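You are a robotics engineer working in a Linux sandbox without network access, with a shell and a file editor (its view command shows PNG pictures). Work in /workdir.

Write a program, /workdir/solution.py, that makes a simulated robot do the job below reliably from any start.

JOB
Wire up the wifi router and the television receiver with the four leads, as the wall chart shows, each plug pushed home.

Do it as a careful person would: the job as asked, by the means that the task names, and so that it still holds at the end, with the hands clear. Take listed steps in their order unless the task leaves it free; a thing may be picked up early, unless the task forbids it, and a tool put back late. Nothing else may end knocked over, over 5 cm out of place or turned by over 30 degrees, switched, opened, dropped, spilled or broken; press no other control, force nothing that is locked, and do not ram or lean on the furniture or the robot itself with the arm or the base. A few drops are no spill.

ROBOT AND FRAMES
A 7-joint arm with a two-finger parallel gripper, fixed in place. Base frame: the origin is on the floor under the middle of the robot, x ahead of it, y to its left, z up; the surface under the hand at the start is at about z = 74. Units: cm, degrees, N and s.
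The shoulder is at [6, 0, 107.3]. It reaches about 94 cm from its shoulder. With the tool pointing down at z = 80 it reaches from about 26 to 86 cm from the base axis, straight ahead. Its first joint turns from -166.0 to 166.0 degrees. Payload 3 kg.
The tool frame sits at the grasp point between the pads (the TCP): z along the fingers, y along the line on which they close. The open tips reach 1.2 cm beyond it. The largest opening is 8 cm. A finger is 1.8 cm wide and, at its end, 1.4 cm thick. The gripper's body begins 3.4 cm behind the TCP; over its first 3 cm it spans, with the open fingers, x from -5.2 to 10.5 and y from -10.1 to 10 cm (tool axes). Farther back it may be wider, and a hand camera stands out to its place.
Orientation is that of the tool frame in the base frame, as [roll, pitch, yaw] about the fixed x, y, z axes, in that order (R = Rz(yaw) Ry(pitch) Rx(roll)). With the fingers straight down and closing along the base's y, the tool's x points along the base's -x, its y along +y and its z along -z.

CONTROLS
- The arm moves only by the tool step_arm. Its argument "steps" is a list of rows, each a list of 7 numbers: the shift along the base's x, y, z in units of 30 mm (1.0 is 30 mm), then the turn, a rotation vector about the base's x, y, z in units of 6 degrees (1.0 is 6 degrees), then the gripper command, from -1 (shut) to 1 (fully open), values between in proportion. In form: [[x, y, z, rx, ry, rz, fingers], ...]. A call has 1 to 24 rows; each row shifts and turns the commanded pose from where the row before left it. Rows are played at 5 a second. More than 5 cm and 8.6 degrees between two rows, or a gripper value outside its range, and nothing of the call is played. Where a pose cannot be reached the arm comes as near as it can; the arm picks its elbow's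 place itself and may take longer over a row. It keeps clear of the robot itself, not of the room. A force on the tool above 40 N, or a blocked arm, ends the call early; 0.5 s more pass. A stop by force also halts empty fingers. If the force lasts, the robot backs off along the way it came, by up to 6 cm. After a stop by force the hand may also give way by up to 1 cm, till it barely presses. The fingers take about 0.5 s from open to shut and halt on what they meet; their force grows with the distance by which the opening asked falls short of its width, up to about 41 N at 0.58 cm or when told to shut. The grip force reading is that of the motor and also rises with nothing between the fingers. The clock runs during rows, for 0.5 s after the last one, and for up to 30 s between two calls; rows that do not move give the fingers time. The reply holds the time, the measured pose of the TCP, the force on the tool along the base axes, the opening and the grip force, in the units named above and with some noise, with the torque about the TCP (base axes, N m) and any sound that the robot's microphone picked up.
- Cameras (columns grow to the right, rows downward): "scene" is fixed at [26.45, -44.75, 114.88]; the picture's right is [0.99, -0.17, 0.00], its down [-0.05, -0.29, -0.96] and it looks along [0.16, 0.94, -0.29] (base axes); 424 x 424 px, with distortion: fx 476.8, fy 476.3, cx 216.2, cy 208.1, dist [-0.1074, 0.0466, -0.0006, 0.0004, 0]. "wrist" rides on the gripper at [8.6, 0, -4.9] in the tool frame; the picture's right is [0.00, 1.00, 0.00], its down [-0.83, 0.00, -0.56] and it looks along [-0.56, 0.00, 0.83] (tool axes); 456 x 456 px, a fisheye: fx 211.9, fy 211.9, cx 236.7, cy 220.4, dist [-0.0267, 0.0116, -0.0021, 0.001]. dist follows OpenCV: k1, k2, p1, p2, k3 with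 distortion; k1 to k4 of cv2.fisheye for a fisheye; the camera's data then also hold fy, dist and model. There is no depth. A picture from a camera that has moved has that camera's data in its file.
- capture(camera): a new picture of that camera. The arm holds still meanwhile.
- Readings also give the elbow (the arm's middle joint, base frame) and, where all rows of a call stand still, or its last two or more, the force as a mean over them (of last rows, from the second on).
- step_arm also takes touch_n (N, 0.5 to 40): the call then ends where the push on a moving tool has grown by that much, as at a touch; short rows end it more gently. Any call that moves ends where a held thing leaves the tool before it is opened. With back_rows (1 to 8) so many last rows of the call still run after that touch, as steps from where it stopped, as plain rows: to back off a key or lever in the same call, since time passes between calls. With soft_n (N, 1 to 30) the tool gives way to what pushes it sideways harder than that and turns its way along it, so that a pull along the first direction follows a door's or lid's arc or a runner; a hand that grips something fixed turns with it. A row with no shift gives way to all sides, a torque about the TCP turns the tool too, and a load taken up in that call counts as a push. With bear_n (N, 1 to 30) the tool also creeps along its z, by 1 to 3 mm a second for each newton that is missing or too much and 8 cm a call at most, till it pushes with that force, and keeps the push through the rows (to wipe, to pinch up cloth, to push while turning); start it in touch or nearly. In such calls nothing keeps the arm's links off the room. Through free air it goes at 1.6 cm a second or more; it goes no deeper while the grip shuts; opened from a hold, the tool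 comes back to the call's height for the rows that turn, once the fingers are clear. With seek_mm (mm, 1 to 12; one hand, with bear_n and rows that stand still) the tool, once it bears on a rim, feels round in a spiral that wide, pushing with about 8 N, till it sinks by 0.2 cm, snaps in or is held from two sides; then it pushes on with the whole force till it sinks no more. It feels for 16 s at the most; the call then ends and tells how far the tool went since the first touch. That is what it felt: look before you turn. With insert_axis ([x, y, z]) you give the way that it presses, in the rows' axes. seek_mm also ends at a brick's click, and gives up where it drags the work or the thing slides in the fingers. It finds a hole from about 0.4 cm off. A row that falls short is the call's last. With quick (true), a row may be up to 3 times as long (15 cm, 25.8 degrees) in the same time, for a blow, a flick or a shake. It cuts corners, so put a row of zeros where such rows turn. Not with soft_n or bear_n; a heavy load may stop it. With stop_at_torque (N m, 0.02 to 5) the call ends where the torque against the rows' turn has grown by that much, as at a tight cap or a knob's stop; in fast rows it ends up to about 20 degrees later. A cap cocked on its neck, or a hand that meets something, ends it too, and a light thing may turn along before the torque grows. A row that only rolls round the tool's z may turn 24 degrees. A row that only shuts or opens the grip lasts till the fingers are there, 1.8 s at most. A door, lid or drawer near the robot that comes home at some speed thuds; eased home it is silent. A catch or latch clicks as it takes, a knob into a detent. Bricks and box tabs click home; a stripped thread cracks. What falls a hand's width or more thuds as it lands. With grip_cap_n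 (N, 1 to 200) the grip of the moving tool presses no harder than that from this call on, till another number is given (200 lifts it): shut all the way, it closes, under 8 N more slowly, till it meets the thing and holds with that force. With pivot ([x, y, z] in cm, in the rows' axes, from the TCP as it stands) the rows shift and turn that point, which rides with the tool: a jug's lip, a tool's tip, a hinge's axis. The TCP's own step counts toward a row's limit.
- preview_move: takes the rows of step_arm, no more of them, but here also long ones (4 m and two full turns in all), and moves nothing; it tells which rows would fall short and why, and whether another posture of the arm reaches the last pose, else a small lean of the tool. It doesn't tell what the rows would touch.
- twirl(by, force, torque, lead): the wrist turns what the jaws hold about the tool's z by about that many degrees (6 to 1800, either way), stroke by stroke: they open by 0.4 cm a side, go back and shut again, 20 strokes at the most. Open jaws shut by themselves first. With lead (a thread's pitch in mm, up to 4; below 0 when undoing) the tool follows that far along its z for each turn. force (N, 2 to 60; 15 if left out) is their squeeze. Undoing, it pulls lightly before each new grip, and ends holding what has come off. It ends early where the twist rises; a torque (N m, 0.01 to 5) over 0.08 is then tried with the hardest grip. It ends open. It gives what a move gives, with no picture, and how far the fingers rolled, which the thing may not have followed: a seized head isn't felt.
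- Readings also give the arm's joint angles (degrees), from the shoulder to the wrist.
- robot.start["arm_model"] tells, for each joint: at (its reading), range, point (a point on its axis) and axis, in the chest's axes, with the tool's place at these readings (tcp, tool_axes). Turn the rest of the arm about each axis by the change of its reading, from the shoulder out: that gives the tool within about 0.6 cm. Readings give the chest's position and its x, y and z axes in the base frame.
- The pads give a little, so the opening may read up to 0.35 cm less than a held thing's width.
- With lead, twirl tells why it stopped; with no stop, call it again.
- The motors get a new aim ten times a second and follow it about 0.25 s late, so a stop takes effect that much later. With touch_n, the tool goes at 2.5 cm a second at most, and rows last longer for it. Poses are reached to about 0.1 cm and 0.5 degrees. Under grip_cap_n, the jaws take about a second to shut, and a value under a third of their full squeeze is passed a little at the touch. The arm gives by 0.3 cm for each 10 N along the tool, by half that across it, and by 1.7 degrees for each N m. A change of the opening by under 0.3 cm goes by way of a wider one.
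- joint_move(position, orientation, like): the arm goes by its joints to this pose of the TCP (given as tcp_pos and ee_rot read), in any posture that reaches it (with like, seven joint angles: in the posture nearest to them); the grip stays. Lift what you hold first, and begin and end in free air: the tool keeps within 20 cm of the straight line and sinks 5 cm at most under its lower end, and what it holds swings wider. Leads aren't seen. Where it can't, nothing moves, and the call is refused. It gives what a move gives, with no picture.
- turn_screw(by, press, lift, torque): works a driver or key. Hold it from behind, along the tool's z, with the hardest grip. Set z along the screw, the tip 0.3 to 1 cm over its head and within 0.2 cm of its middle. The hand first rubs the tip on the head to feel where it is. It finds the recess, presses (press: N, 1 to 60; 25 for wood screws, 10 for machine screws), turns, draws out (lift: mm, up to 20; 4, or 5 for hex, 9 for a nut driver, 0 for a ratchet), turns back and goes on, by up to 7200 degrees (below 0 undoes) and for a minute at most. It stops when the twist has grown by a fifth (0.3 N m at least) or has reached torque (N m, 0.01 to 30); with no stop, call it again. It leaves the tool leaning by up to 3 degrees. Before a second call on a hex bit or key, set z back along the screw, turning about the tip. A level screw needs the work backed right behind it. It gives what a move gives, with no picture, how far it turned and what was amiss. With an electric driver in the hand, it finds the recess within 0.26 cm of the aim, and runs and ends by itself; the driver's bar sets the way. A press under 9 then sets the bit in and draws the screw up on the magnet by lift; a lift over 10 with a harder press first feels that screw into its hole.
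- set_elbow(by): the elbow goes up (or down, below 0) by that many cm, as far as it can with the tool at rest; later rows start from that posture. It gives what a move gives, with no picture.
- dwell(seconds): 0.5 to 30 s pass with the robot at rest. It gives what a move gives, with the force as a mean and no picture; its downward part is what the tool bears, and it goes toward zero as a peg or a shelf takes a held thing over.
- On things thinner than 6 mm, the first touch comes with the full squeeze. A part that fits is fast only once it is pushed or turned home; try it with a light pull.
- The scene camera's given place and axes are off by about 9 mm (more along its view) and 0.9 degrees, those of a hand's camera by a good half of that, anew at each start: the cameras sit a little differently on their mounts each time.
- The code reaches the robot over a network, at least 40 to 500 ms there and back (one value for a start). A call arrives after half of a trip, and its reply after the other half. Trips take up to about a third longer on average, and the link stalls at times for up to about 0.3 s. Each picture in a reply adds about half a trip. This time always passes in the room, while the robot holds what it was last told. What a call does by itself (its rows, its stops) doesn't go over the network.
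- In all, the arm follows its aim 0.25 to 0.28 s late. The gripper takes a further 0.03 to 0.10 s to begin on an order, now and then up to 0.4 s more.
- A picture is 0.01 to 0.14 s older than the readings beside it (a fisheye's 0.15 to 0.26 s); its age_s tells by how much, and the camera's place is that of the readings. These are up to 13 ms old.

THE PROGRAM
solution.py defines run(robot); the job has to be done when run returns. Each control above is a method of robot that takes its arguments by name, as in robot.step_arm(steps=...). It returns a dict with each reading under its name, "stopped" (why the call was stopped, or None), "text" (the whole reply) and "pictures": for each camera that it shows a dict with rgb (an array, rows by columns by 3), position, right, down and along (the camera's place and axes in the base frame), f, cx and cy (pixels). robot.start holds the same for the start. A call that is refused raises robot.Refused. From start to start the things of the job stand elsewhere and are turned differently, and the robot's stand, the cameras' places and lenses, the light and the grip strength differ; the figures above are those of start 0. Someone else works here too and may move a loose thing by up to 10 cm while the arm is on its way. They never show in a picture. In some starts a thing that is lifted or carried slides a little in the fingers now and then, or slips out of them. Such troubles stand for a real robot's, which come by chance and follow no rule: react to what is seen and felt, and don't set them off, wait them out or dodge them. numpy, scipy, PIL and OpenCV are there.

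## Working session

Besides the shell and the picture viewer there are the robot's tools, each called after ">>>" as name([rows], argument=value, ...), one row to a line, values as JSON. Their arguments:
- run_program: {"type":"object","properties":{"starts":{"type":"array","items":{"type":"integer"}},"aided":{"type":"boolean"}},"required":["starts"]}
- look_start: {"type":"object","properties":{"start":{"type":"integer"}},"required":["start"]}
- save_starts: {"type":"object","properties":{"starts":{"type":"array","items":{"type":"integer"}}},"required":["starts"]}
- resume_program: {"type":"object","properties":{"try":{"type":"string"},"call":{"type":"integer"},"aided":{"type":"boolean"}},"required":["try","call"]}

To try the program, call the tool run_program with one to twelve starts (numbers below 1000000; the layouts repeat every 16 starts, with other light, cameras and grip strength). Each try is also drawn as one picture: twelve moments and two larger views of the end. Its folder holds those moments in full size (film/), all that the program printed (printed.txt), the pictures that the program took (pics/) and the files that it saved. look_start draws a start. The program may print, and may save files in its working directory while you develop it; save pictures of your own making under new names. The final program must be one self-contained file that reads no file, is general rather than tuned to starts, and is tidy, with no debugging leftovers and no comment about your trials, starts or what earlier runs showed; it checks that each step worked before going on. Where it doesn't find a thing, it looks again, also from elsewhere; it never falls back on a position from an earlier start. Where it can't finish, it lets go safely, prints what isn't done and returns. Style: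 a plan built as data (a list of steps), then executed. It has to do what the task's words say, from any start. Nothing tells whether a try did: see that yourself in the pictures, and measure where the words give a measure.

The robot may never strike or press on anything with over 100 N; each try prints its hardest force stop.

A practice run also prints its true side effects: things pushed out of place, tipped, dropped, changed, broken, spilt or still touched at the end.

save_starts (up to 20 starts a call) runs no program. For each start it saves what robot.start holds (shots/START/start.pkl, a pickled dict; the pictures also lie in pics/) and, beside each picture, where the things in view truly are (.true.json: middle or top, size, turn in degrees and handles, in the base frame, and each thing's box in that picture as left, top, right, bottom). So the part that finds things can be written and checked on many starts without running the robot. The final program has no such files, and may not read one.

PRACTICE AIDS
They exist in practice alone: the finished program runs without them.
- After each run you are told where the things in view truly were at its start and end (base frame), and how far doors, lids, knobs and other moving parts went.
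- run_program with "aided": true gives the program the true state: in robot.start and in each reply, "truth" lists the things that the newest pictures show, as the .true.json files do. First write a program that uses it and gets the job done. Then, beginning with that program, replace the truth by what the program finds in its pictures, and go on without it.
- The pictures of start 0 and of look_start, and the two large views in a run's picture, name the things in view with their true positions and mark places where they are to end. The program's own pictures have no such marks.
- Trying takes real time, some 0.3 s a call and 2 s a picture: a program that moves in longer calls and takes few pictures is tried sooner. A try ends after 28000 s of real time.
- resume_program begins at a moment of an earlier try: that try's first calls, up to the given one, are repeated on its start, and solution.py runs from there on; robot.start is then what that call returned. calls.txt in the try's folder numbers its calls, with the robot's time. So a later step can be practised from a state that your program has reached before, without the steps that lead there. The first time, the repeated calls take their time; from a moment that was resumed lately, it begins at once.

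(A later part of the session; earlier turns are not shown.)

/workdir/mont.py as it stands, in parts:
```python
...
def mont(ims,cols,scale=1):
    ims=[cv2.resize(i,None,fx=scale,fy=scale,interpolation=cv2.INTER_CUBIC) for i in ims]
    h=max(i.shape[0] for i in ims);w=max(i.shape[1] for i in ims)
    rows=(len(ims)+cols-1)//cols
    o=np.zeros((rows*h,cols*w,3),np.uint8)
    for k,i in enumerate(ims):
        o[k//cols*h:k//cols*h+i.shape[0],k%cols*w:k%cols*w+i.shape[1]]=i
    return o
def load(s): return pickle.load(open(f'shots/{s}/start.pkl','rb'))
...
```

View /workdir/v/scene0.png

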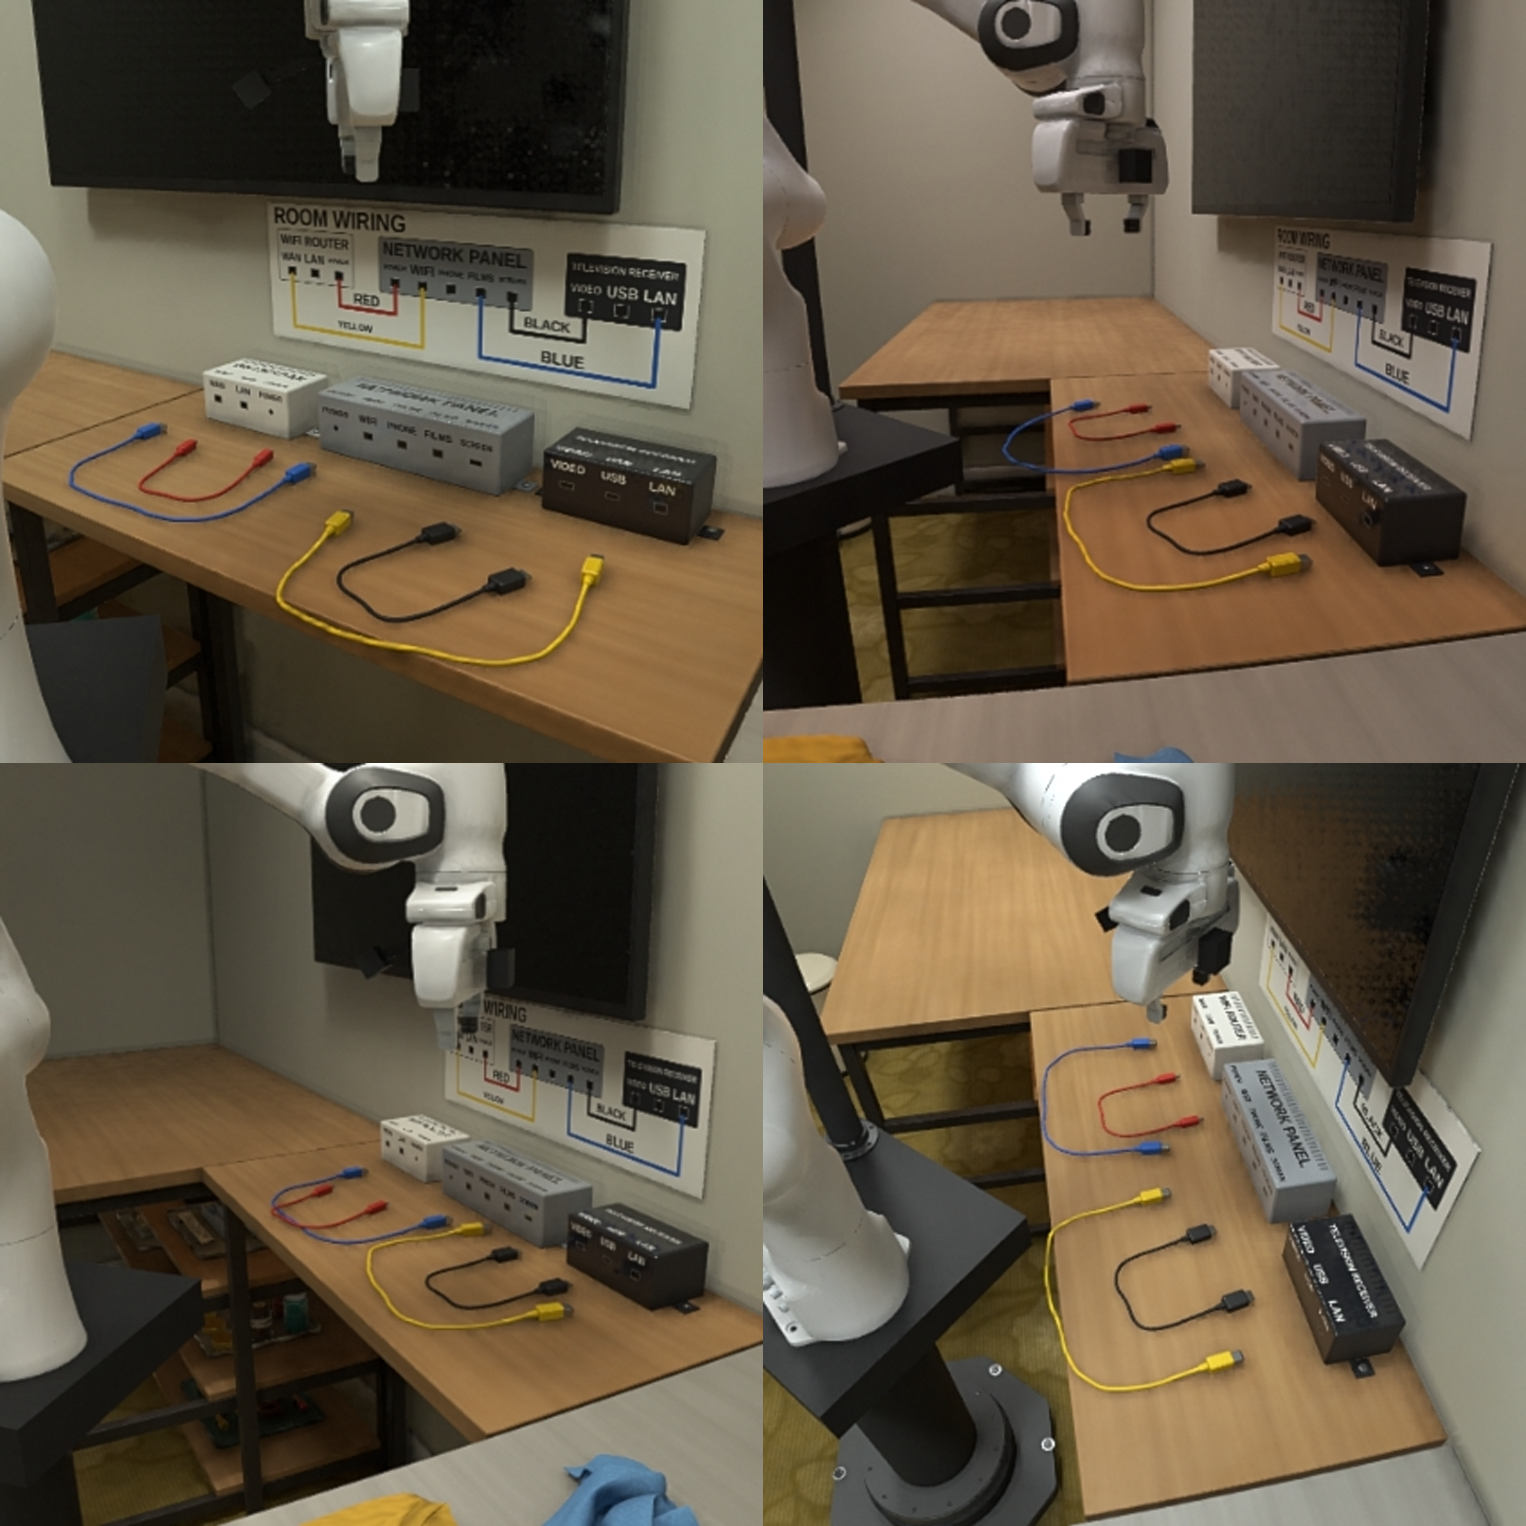

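View /workdir/v/scene1.png

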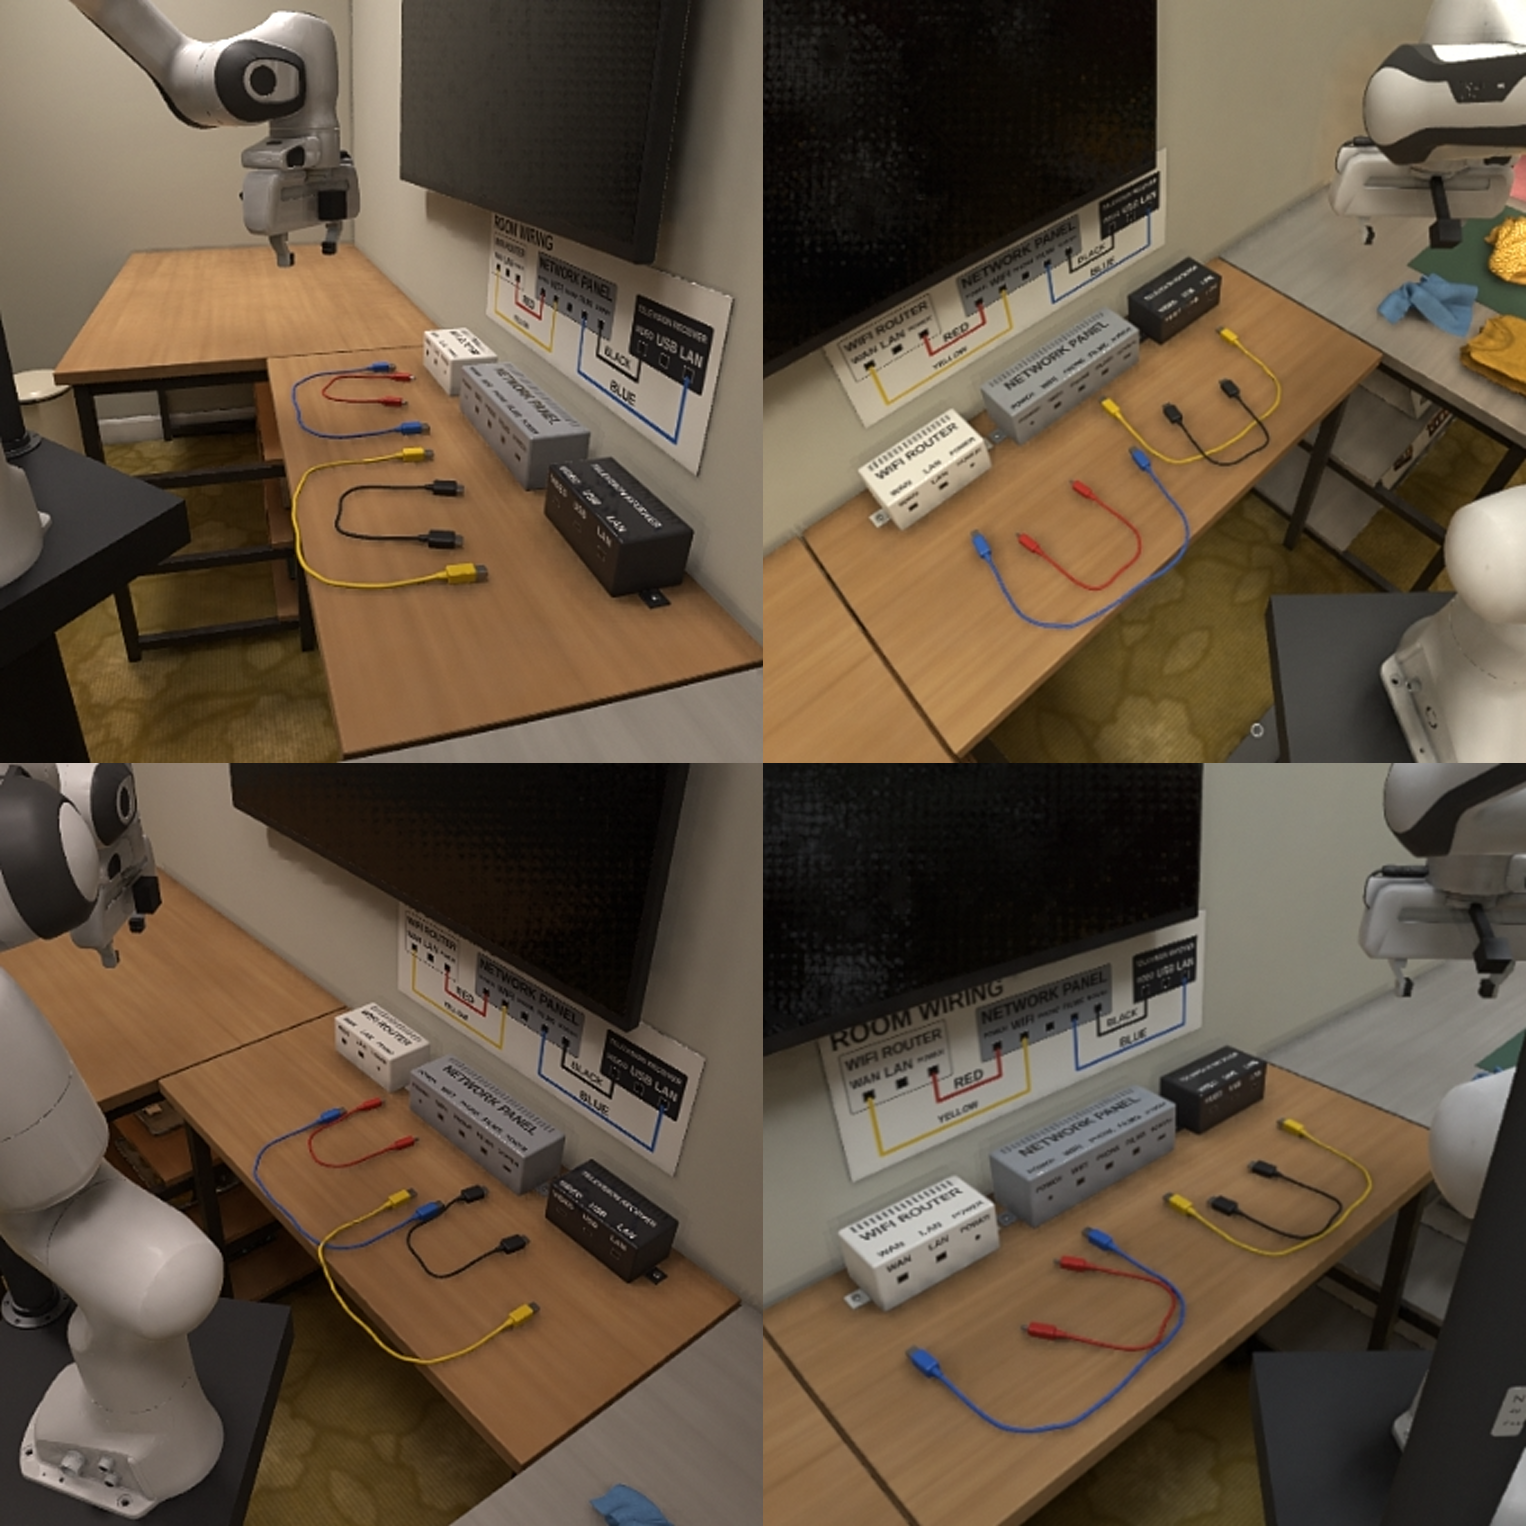

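View /workdir/v/scene2.png

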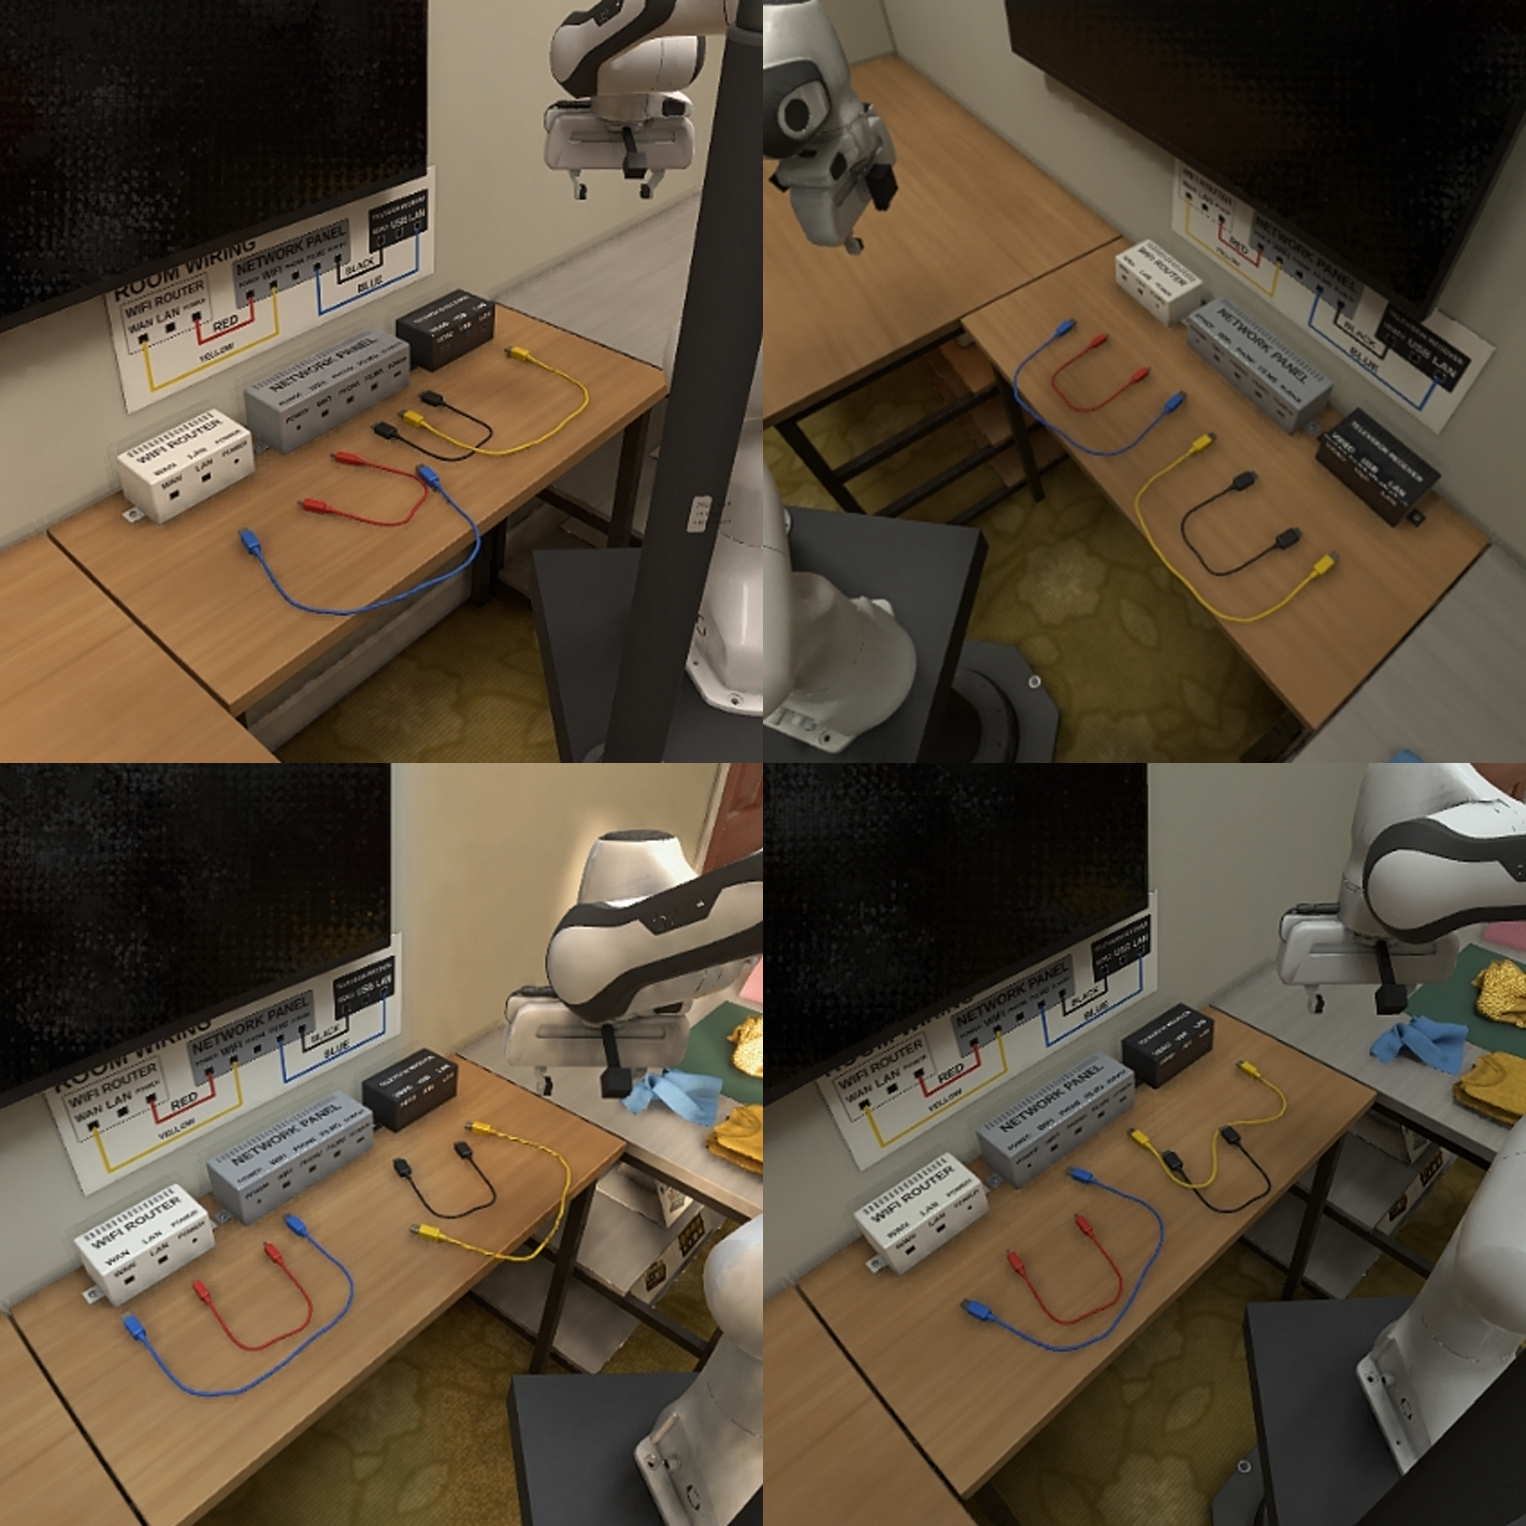

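View /workdir/v/scene3.png

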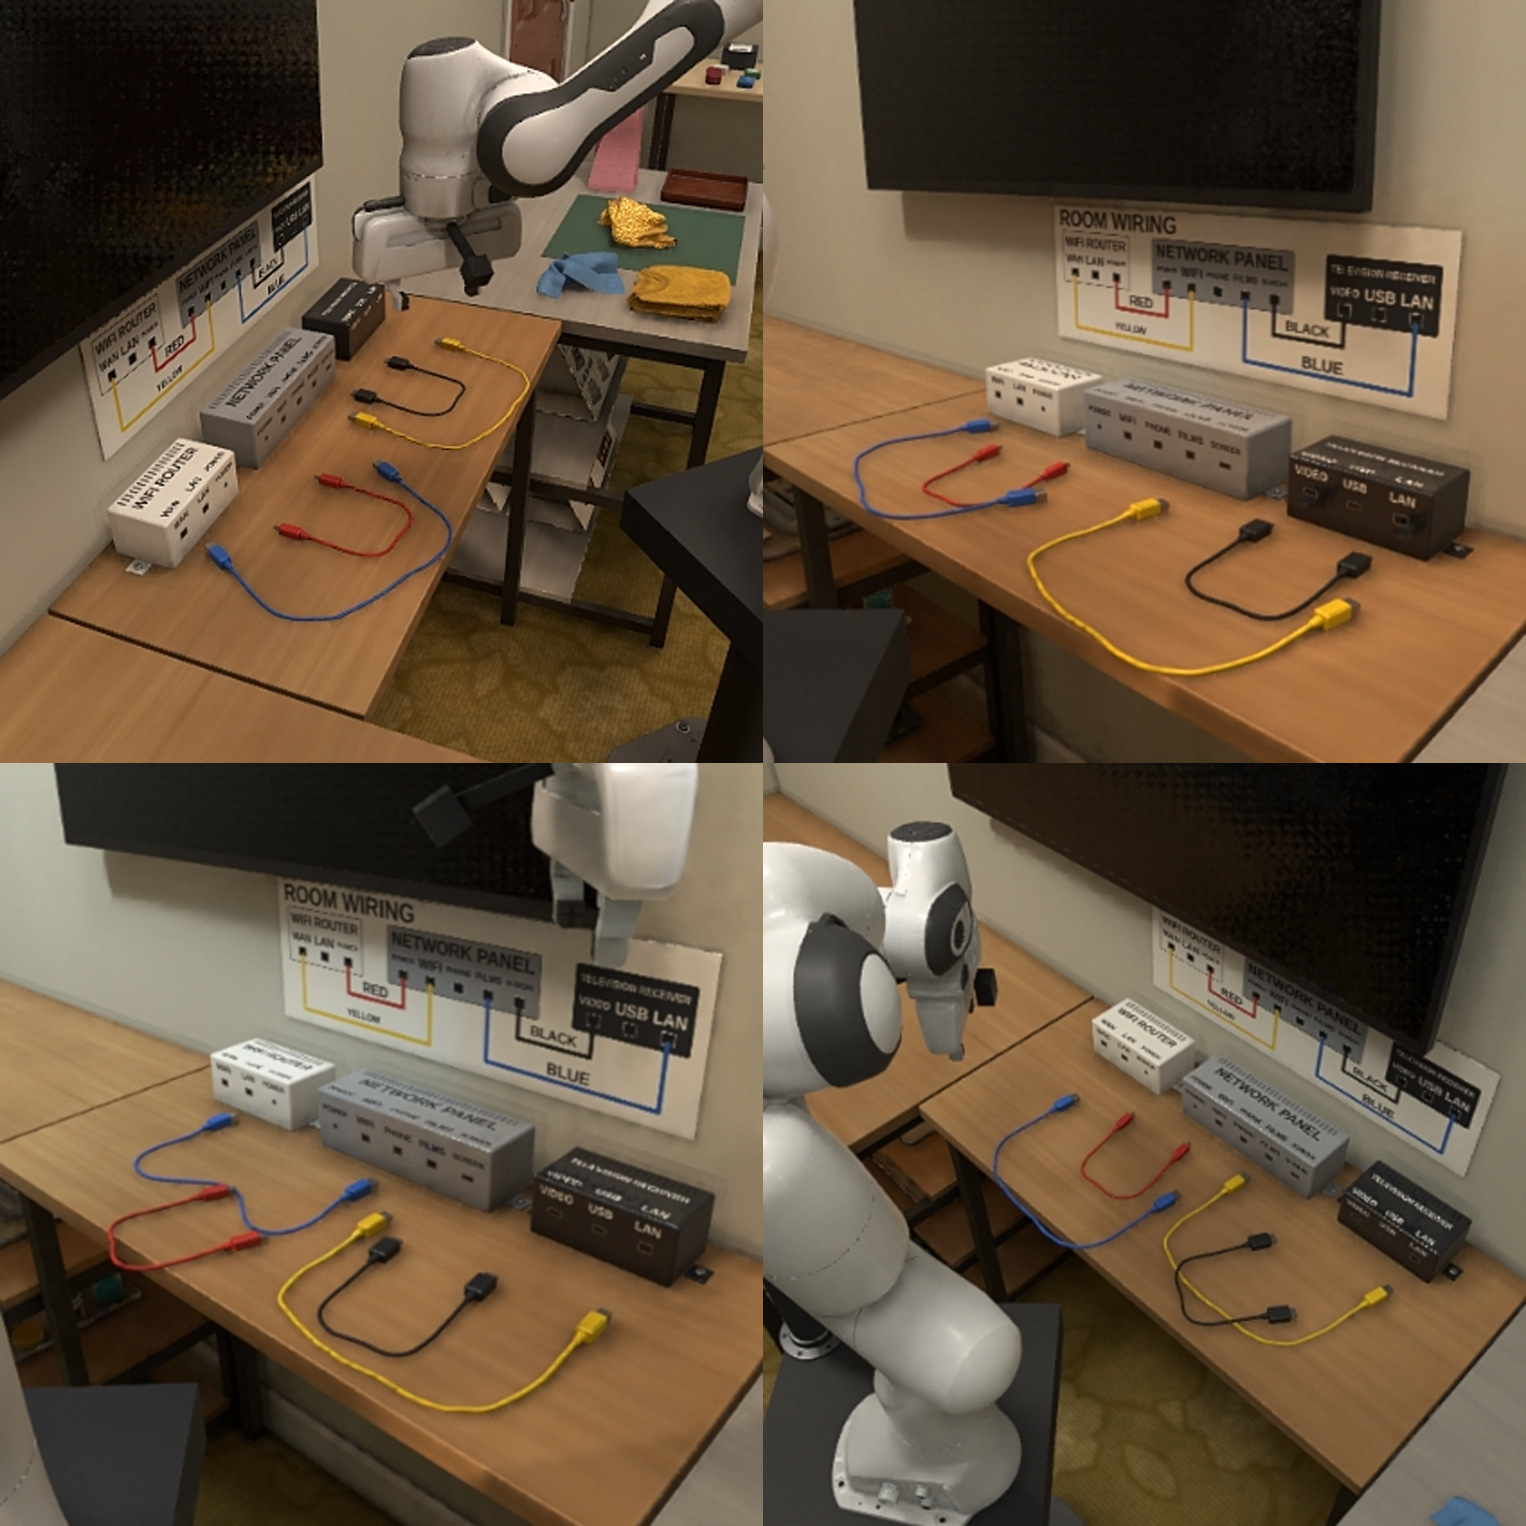

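View /workdir/v/wrist1.png

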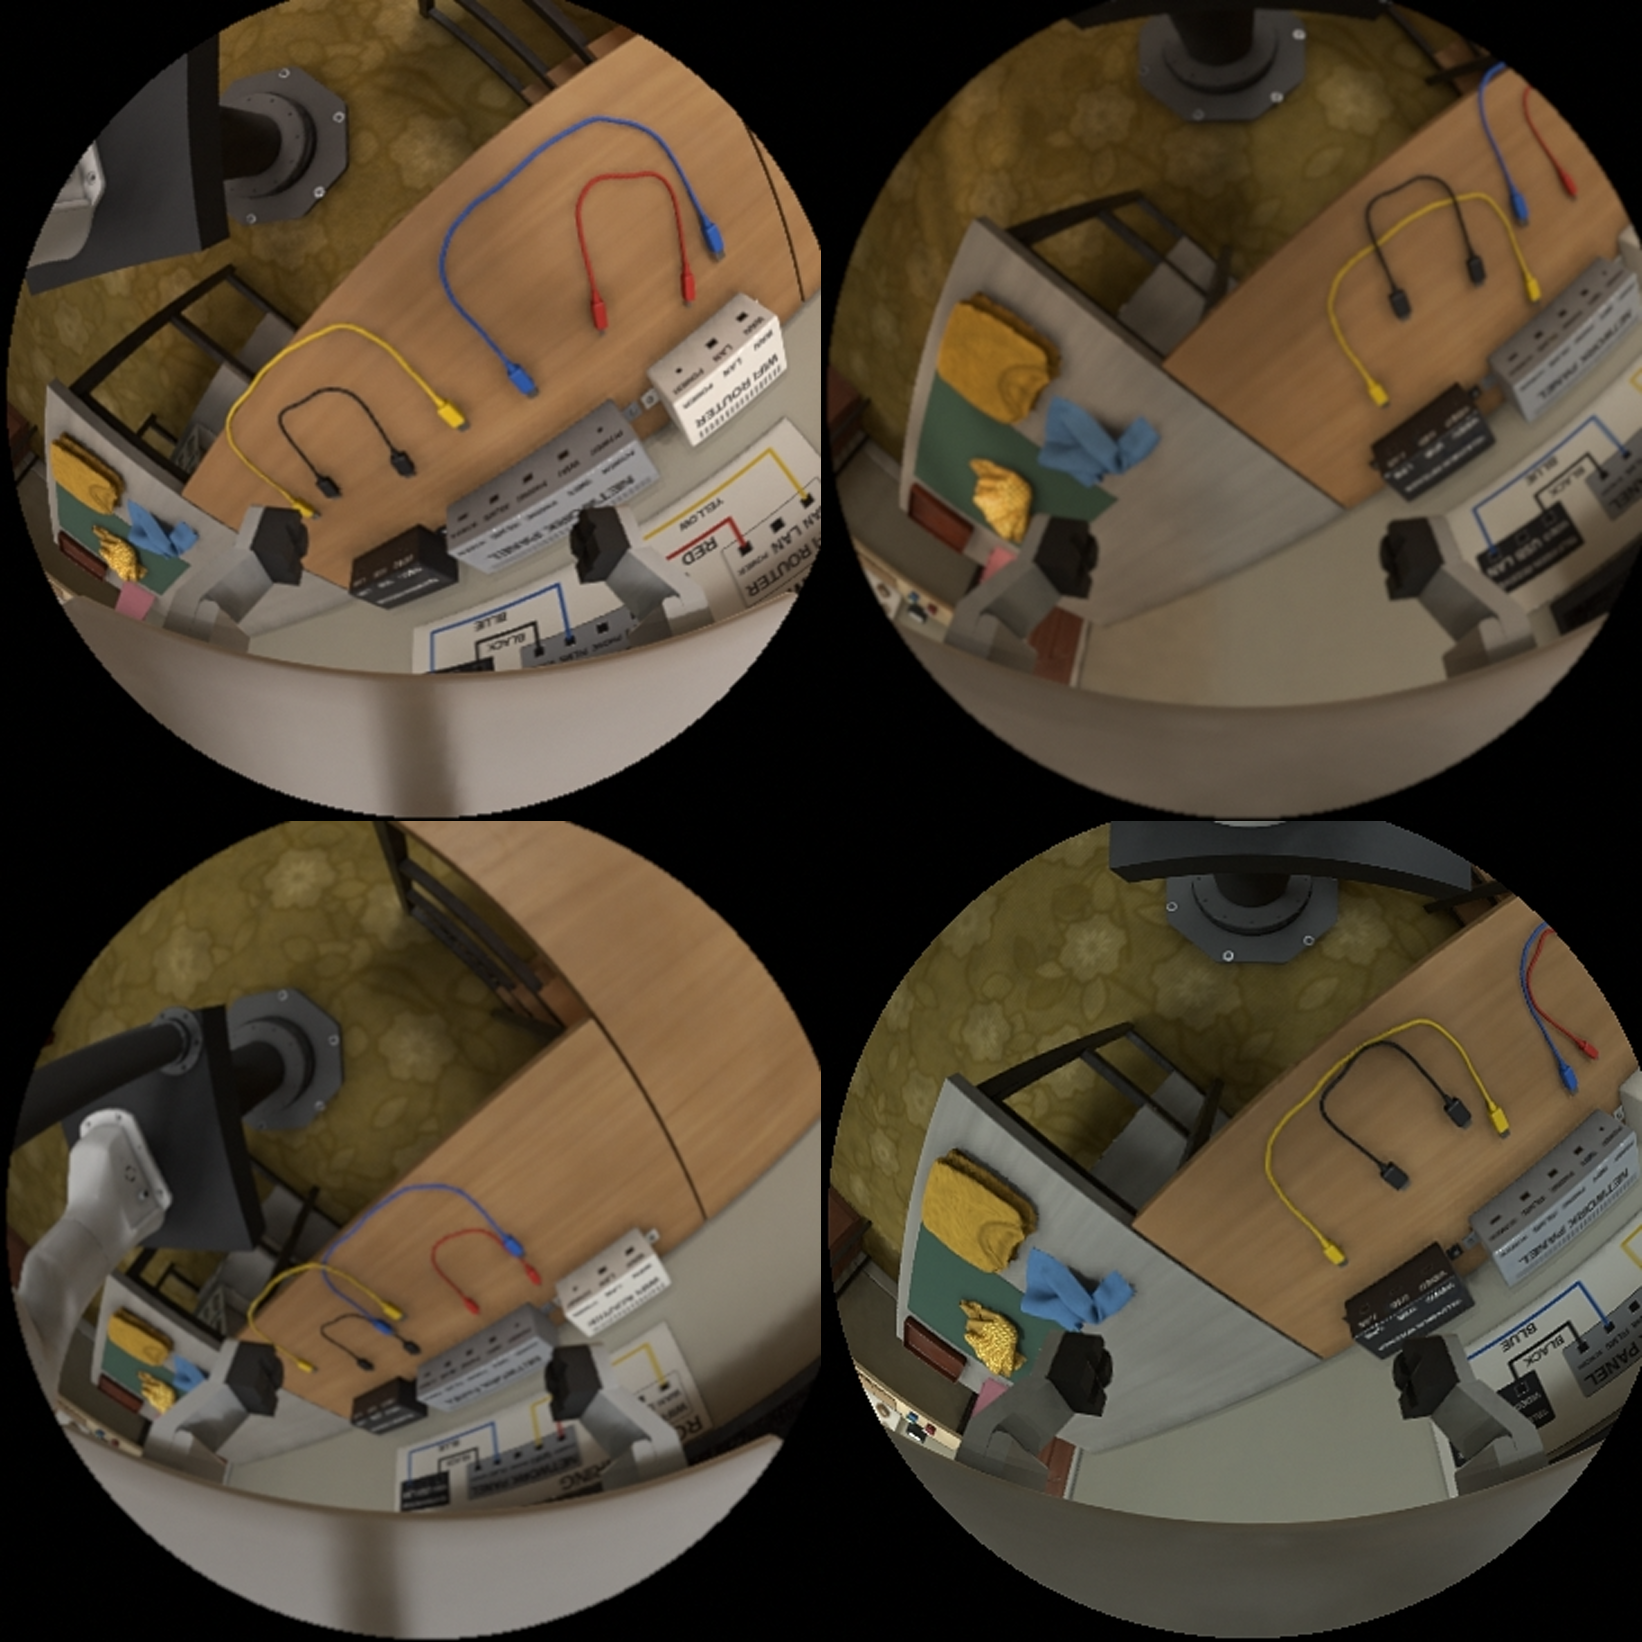

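```bash
cd /workdir; python3 -c "
import json
for s in range(16):
    seen={}
    for c in ['scene','wrist']:
        for t in json.load(open(f'shots/{s}/pics/000_{c}.true.json'))['things']:
            seen[(t['name'],tuple(t['centre']))]=t
    print(s, '; '.join(f\"{k[0][:3]} {k[1]} {t.get('yaw')}\" for k,t in seen.items() if 'lead' not in k[0]))
"
```

```text
0 yel (33.2, 35.0, 74.7) -33.0; yel (55.0, 20.9, 74.7) -33.0; blu (11.0, 66.6, 74.7) -43.0; blu (30.0, 48.8, 74.7) -43.0; red (16.4, 59.7, 74.6) -29.0; red (26.0, 54.4, 74.6) -29.0; bla (42.7, 31.0, 74.6) -68.0; bla (46.8, 20.8, 74.6) -68.0
1 yel (48.7, 30.5, 74.7) -36.0; yel (69.8, 15.3, 74.7) -36.0; blu (20.5, 43.6, 74.7) -22.0; blu (44.6, 33.8, 74.7) -22.0; red (28.5, 47.6, 74.6) -31.0; red (38.0, 42.0, 74.6) -31.0; bla (57.1, 28.0, 74.6) -25.0; bla (67.1, 23.4, 74.6) -25.0
2 yel (45.1, 45.6, 74.7) -58.0; yel (58.9, 23.6, 74.7) -58.0; blu (20.6, 64.9, 74.7) -43.0; blu (39.4, 47.0, 74.7) -44.0; red (19.1, 55.6, 74.6) -24.0; red (29.5, 50.7, 74.6) -26.0; bla (50.8, 38.4, 74.6) -47.0; bla (58.3, 30.3, 74.6) -47.0
3 yel (28.7, 33.9, 74.7) -38.0; yel (49.1, 17.8, 74.7) -38.0; blu (7.2, 62.2, 74.7) -52.0; blu (23.3, 41.7, 74.7) -52.0; red (16.1, 56.6, 74.6) -38.0; red (24.8, 49.8, 74.6) -38.0; bla (37.4, 32.0, 74.6) -35.0; bla (46.5, 25.8, 74.6) -35.0
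4 yel (35.1, 46.2, 74.7) -49.0; yel (52.0, 26.5, 74.7) -49.0; blu (13.2, 72.5, 74.7) -48.0; blu (30.7, 53.2, 74.7) -48.0; red (18.9, 70.5, 74.6) -68.0; red (23.0, 60.3, 74.6) -68.0; bla (42.6, 40.7, 74.6) -65.0; bla (47.3, 30.8, 74.6) -65.0
5 yel (47.6, 43.7, 74.7) -51.0; yel (64.0, 23.5, 74.7) -51.0; blu (23.0, 60.4, 74.7) -56.0; blu (37.4, 38.7, 74.7) -56.0; red (23.5, 53.9, 74.6) -38.0; red (32.2, 47.2, 74.6) -38.0; bla (46.2, 33.7, 74.7) -61.0; bla (51.5, 24.1, 74.7) -60.0
6 yel (27.5, 42.7, 74.7) -47.0; yel (45.4, 23.8, 74.7) -46.0; blu (14.2, 60.1, 74.7) -48.0; blu (31.6, 40.8, 74.7) -48.0; red (20.1, 64.2, 74.6) -54.0; red (26.5, 55.2, 74.6) -54.0; bla (37.6, 45.3, 74.6) -56.0; bla (43.7, 36.2, 74.6) -56.0
7 yel (41.0, 28.4, 74.7) -47.0; yel (60.1, 10.8, 74.7) -49.0; blu (14.3, 55.3, 74.7) -41.0; blu (34.0, 38.4, 74.7) -41.0; red (18.9, 43.7, 74.6) -13.0; red (29.6, 41.2, 74.6) -13.0; bla (40.8, 22.5, 74.6) -39.0; bla (49.1, 16.3, 74.6) -35.0
8 yel (44.6, 35.4, 74.8) -44.0; yel (63.3, 17.3, 74.7) -44.0; blu (17.9, 56.4, 74.7) -61.0; blu (30.7, 33.7, 74.7) -61.0; red (24.8, 48.8, 74.6) -20.0; red (35.2, 45.0, 74.6) -20.0; bla (41.8, 39.5, 74.6) -41.0; bla (50.1, 32.3, 74.6) -41.0; blu (70.1, -18.6, 75.5) None
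9 yel (47.8, 39.6, 74.7) -46.0; yel (66.0, 21.0, 74.7) -46.0; blu (21.3, 61.9, 74.7) -34.0; blu (42.7, 47.2, 74.7) -34.0; red (27.9, 59.5, 74.6) -40.0; red (36.4, 52.4, 74.6) -40.0; bla (54.4, 33.4, 74.6) -54.0; bla (60.9, 24.5, 74.6) -54.0
10 yel (38.8, 30.8, 74.7) -22.0; yel (62.9, 21.1, 74.7) -22.0; blu (22.1, 68.7, 74.7) -46.0; blu (40.2, 50.0, 74.7) -46.0; red (28.1, 61.3, 74.6) -52.0; red (34.8, 52.6, 74.6) -52.0; bla (52.7, 34.4, 74.6) -66.0; bla (57.2, 24.3, 74.6) -66.0
11 yel (46.3, 35.1, 74.7) -50.0; yel (63.0, 15.1, 74.7) -50.0; blu (16.0, 56.7, 74.7) -29.0; blu (38.8, 44.1, 74.7) -29.0; red (23.4, 52.6, 74.6) -57.0; red (29.4, 43.4, 74.6) -57.0; bla (41.2, 29.9, 74.6) -62.0; bla (46.4, 20.2, 74.7) -62.0
12 yel (44.6, 47.0, 74.7) -55.0; yel (59.5, 25.7, 74.7) -55.0; blu (24.9, 73.8, 74.7) -74.0; blu (32.0, 48.8, 74.7) -74.0; red (25.8, 64.5, 74.6) -47.0; red (33.3, 56.5, 74.6) -47.0; bla (50.7, 44.4, 74.6) -51.0; bla (57.6, 35.8, 74.6) -51.0
13 yel (37.0, 40.0, 74.7) -55.0; yel (51.8, 18.6, 74.7) -55.0; blu (14.9, 68.1, 74.7) -70.0; blu (23.6, 43.6, 74.7) -70.0; red (17.7, 58.0, 74.6) -35.0; red (26.6, 51.6, 74.6) -35.0; bla (47.6, 34.5, 74.6) -44.0; bla (55.5, 26.8, 74.6) -44.0
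14 yel (31.7, 44.1, 74.7) -45.0; yel (50.2, 25.8, 74.7) -45.0; blu (13.0, 70.7, 74.7) -48.0; blu (30.5, 51.6, 74.7) -48.0; red (14.4, 52.3, 74.7) -68.0; red (18.6, 42.1, 74.6) -68.0; bla (32.7, 39.4, 74.6) -39.0; bla (41.3, 32.5, 74.6) -39.0
15 yel (40.8, 41.9, 74.7) -50.0; yel (58.7, 22.1, 74.7) -58.0; blu (14.3, 58.9, 74.7) -52.0; blu (30.5, 38.6, 74.7) -52.0; red (24.0, 55.0, 74.6) -37.0; red (32.8, 48.4, 74.6) -37.0; bla (43.6, 31.5, 74.6) -74.0; bla (45.3, 19.5, 74.7) -82.0
```

```bash
cd /workdir; cat > geo.py <<'E'
import numpy as np, cv2, pickle
from scipy.spatial.transform import Rotation as Rot
def camR(p): 
    R=np.array([p['right'],p['down'],p['along']],float).T
    u,_,vt=np.linalg.svd(R); return u@vt
def project(p,X,R=None,C=None):
    R=camR(p) if R is None else R; C=np.array(p['position']) if C is None else C
    Y=(np.asarray(X,float)-C)@R
    x,y,z=Y[...,0],Y[...,1],Y[...,2]; k=p['dist']
    if p['model']=='fisheye':
        r=np.hypot(x,y)+1e-12; t=np.arctan2(r,z); t2=t*t
        s=t*(1+t2*(k[0]+t2*(k[1]+t2*(k[2]+t2*k[3]))))/r
        u,v=x*s,y*s
    else:
        z=np.maximum(z,1e-3); a,b=x/z,y/z; r2=np.minimum(a*a+b*b,4); g=1+r2*(k[0]+r2*(k[1]+r2*k[4]))
        u=a*g+2*k[2]*a*b+k[3]*(r2+2*a*a); v=b*g+k[2]*(r2+2*b*b)+2*k[3]*a*b
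    return np.stack([u*p['f']+p['cx'],v*p['fy']+p['cy']],-1)
def rays(p,uv,R=None):
    R=camR(p) if R is None else R
    uv=np.asarray(uv,float); a=(uv[...,0]-p['cx'])/p['f']; b=(uv[...,1]-p['cy'])/p['fy']; k=p['dist']
    if p['model']=='fisheye':
        d=np.hypot(a,b)+1e-12; t=d.copy()
        for _ in range(8):
            t2=t*t; t=d/(1+t2*(k[0]+t2*(k[1]+t2*(k[2]+t2*k[3]))))
        Y=np.stack([a/d*np.sin(t),b/d*np.sin(t),np.cos(t)],-1)
    else:
        x,y=a.copy(),b.copy()
        for _ in range(8):
            r2=x*x+y*y; g=1+r2*(k[0]+r2*(k[1]+r2*k[4]))
            x,y=(a-2*k[2]*x*y-k[3]*(r2+2*x*x))/g,(b-k[2]*(r2+2*y*y)-2*k[3]*x*y)/g
        Y=np.stack([x,y,np.ones_like(x)],-1); Y/=np.linalg.norm(Y,axis=-1,keepdims=True)
    return Y@R.T
def warp(p,O,ex,ey,nx,ny,R=None,C=None,interp=cv2.INTER_CUBIC):
    i,j=np.meshgrid(np.arange(nx),np.arange(ny))
    X=np.asarray(O)+i[...,None]*np.asarray(ex)+j[...,None]*np.asarray(ey)
    uv=project(p,X,R,C).astype(np.float32)
    return cv2.remap(p['rgb'],uv[...,0],uv[...,1],interp)
E
python3 -c "
from geo import *; from mont import *
ims=[]
for s in [0,4]:
  for c in ['scene','wrist']:
    p=load(s)['pictures'][c]
    im=warp(p,[-15,100,74],[1/7,0,0],[0,-1/7,0],750,750)[:,:,::-1].copy()
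    for x in range(-10,90,10):
        cv2.line(im,((x+15)*7,0),((x+15)*7,750),(0,255,0),1); cv2.putText(im,str(x),((x+15)*7,12),0,.4,(255,255,255))
    for y in range(0,100,10):
        cv2.line(im,(0,(100-y)*7),(750,(100-y)*7),(0,255,0),1); cv2.putText(im,str(y),(0,(100-y)*7),0,.4,(255,255,255))
    ims.append(im)
cv2.imwrite('v/a.png',mont(ims,2))
"
```

```text
(no output)
```

View /workdir/v/a.png

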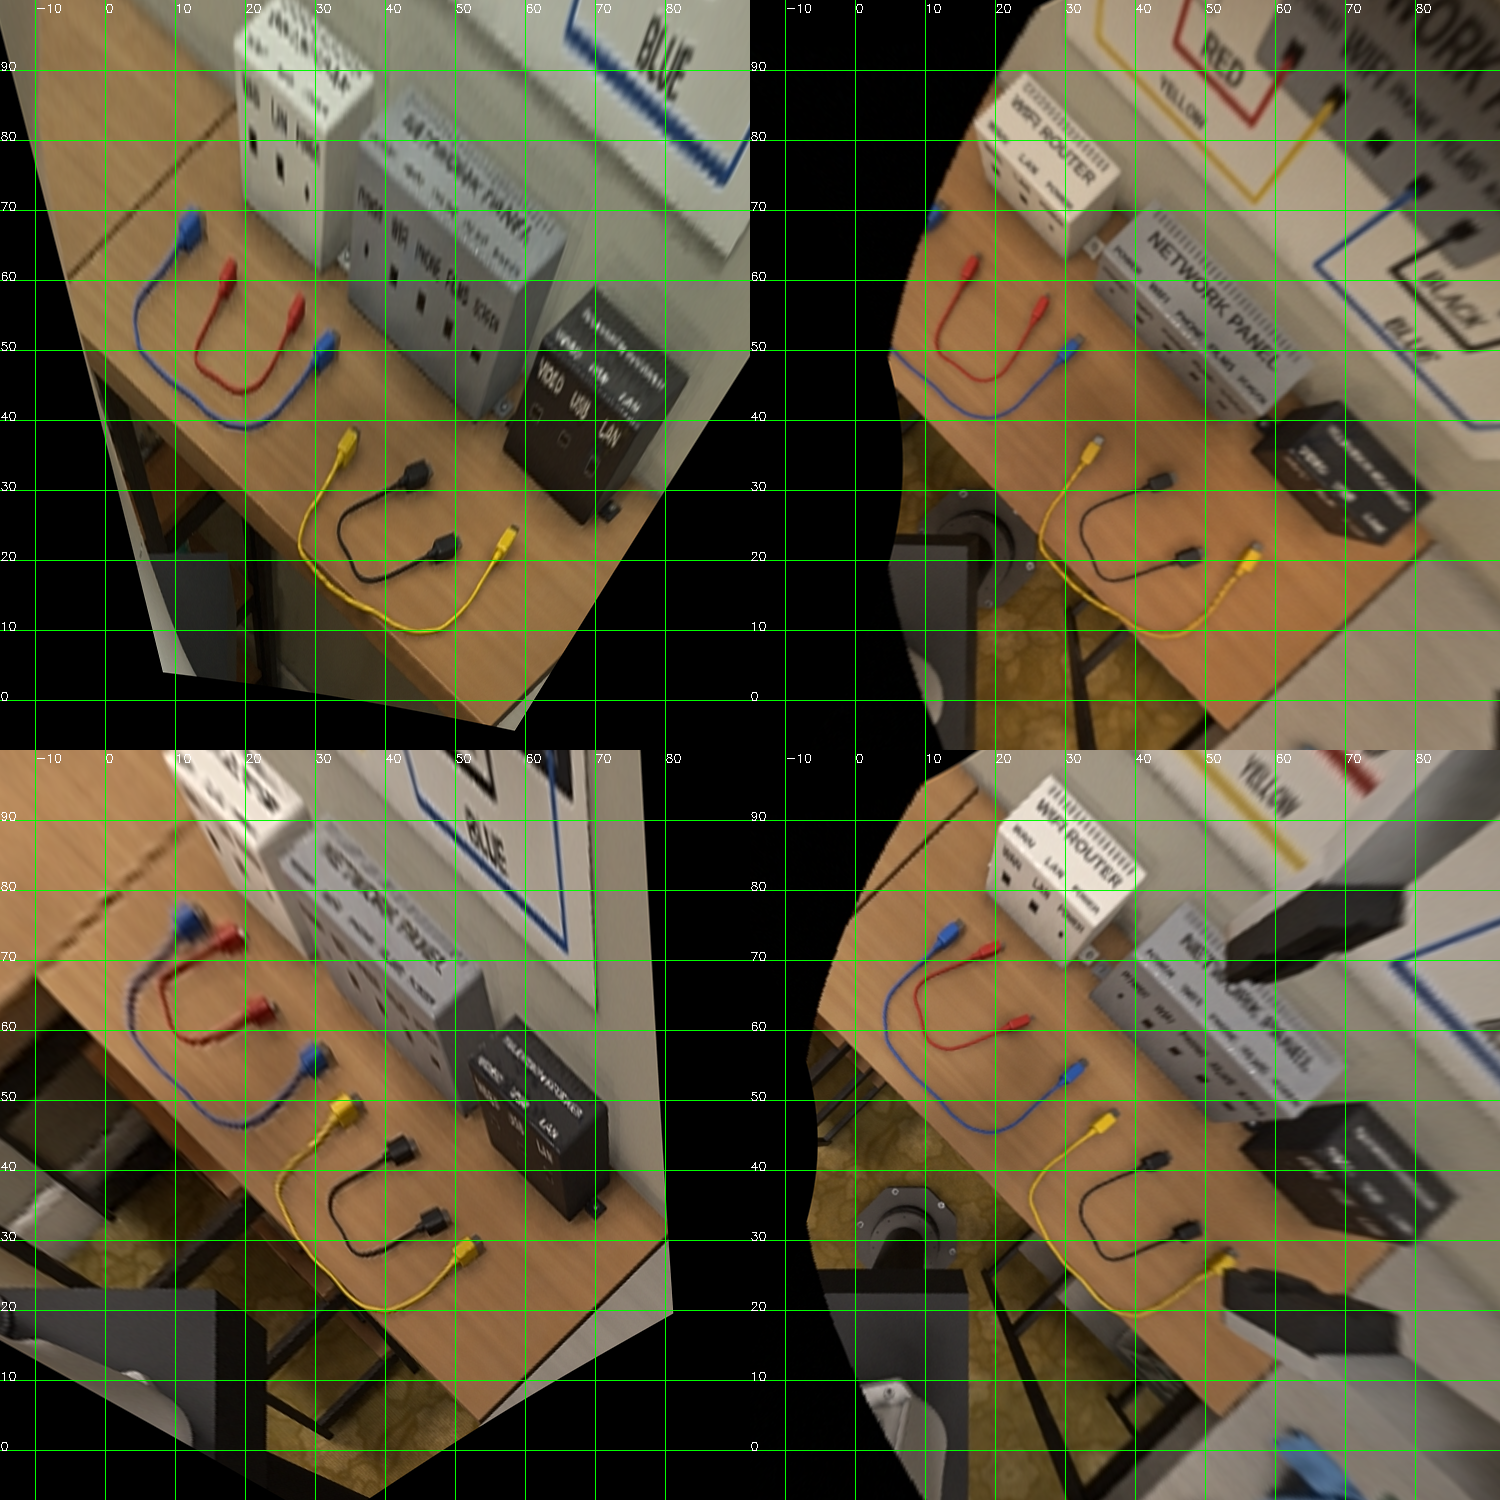

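```bash
cd /workdir; cat > solution.py <<'E'
import numpy as np, pickle, time
from scipy.spatial.transform import Rotation as Rot
LOG=[]
def pose(r): return np.array(r['tcp_pos'],float), Rot.from_euler('xyz',r['ee_rot'],degrees=True).as_matrix()
def tool(head,lean=0):
    R0=np.diag([-1.,1,-1])
    return Rot.from_euler('z',head,degrees=True).as_matrix()@Rot.from_euler('y',-lean,degrees=True).as_matrix()@R0
def run(robot):
    st={'r':robot.start}
    def go(p,R,g=1,**k):
        p0,R0=pose(st['r']); d=np.array(p)-p0; w=Rot.from_matrix(R@R0.T).as_rotvec(degrees=True)
        n=int(max(1,np.ceil(np.linalg.norm(d)/3.5),np.ceil(np.linalg.norm(w)/7)))
        t=time.time()
        r=robot.step_arm(steps=[[*(d/n/3),*(w/n/6),g]]*n,**k); st['r']=r
        print('go',np.round(p,2),r['tcp_pos'],r['ee_rot'],r['stopped'],list(r['pictures']),r['time_s'],round(time.time()-t,2))
        return r
    def snap(c='wrist'):
        r=robot.capture(camera=c); LOG.append(r); st['r']=r if 'tcp_pos' in r else st['r']; return r
    u=np.array([1,-1,0])/2**.5; n=np.array([1,1,0])/2**.5; z=np.array([0,0,1.]); O=np.array([43.5,48.8,74])
    P=lambda a,b,c:O+a*u+b*n+c*z
    r=go(P(0,-16,28),tool(45)); print(r['text']); print(r.keys()); r=snap(); print(r['text']); print(r.keys())
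    for a,b,c,h,l in [(-22,-14,20,45,0),(-22,-8,10,45,0),(-22,-5,7,45,15),(-12,-8,10,70,10),(-6,-5,7,45,15),(6,-5,7,45,15),(12,-8,10,20,10),(24,-5,7,45,15),(24,-8,10,45,0),(22,-14,20,45,0),(10,-10,14,45,-20),(-10,-10,14,45,-20),(0,-12,18,45,25)]:
        go(P(a,b,c),tool(h,l)); snap()
    go(P(0,-16,28),tool(45),-1); snap(); snap('scene')
    pickle.dump(LOG,open('log.pkl','wb'))
E
```

```text
(no output)
```

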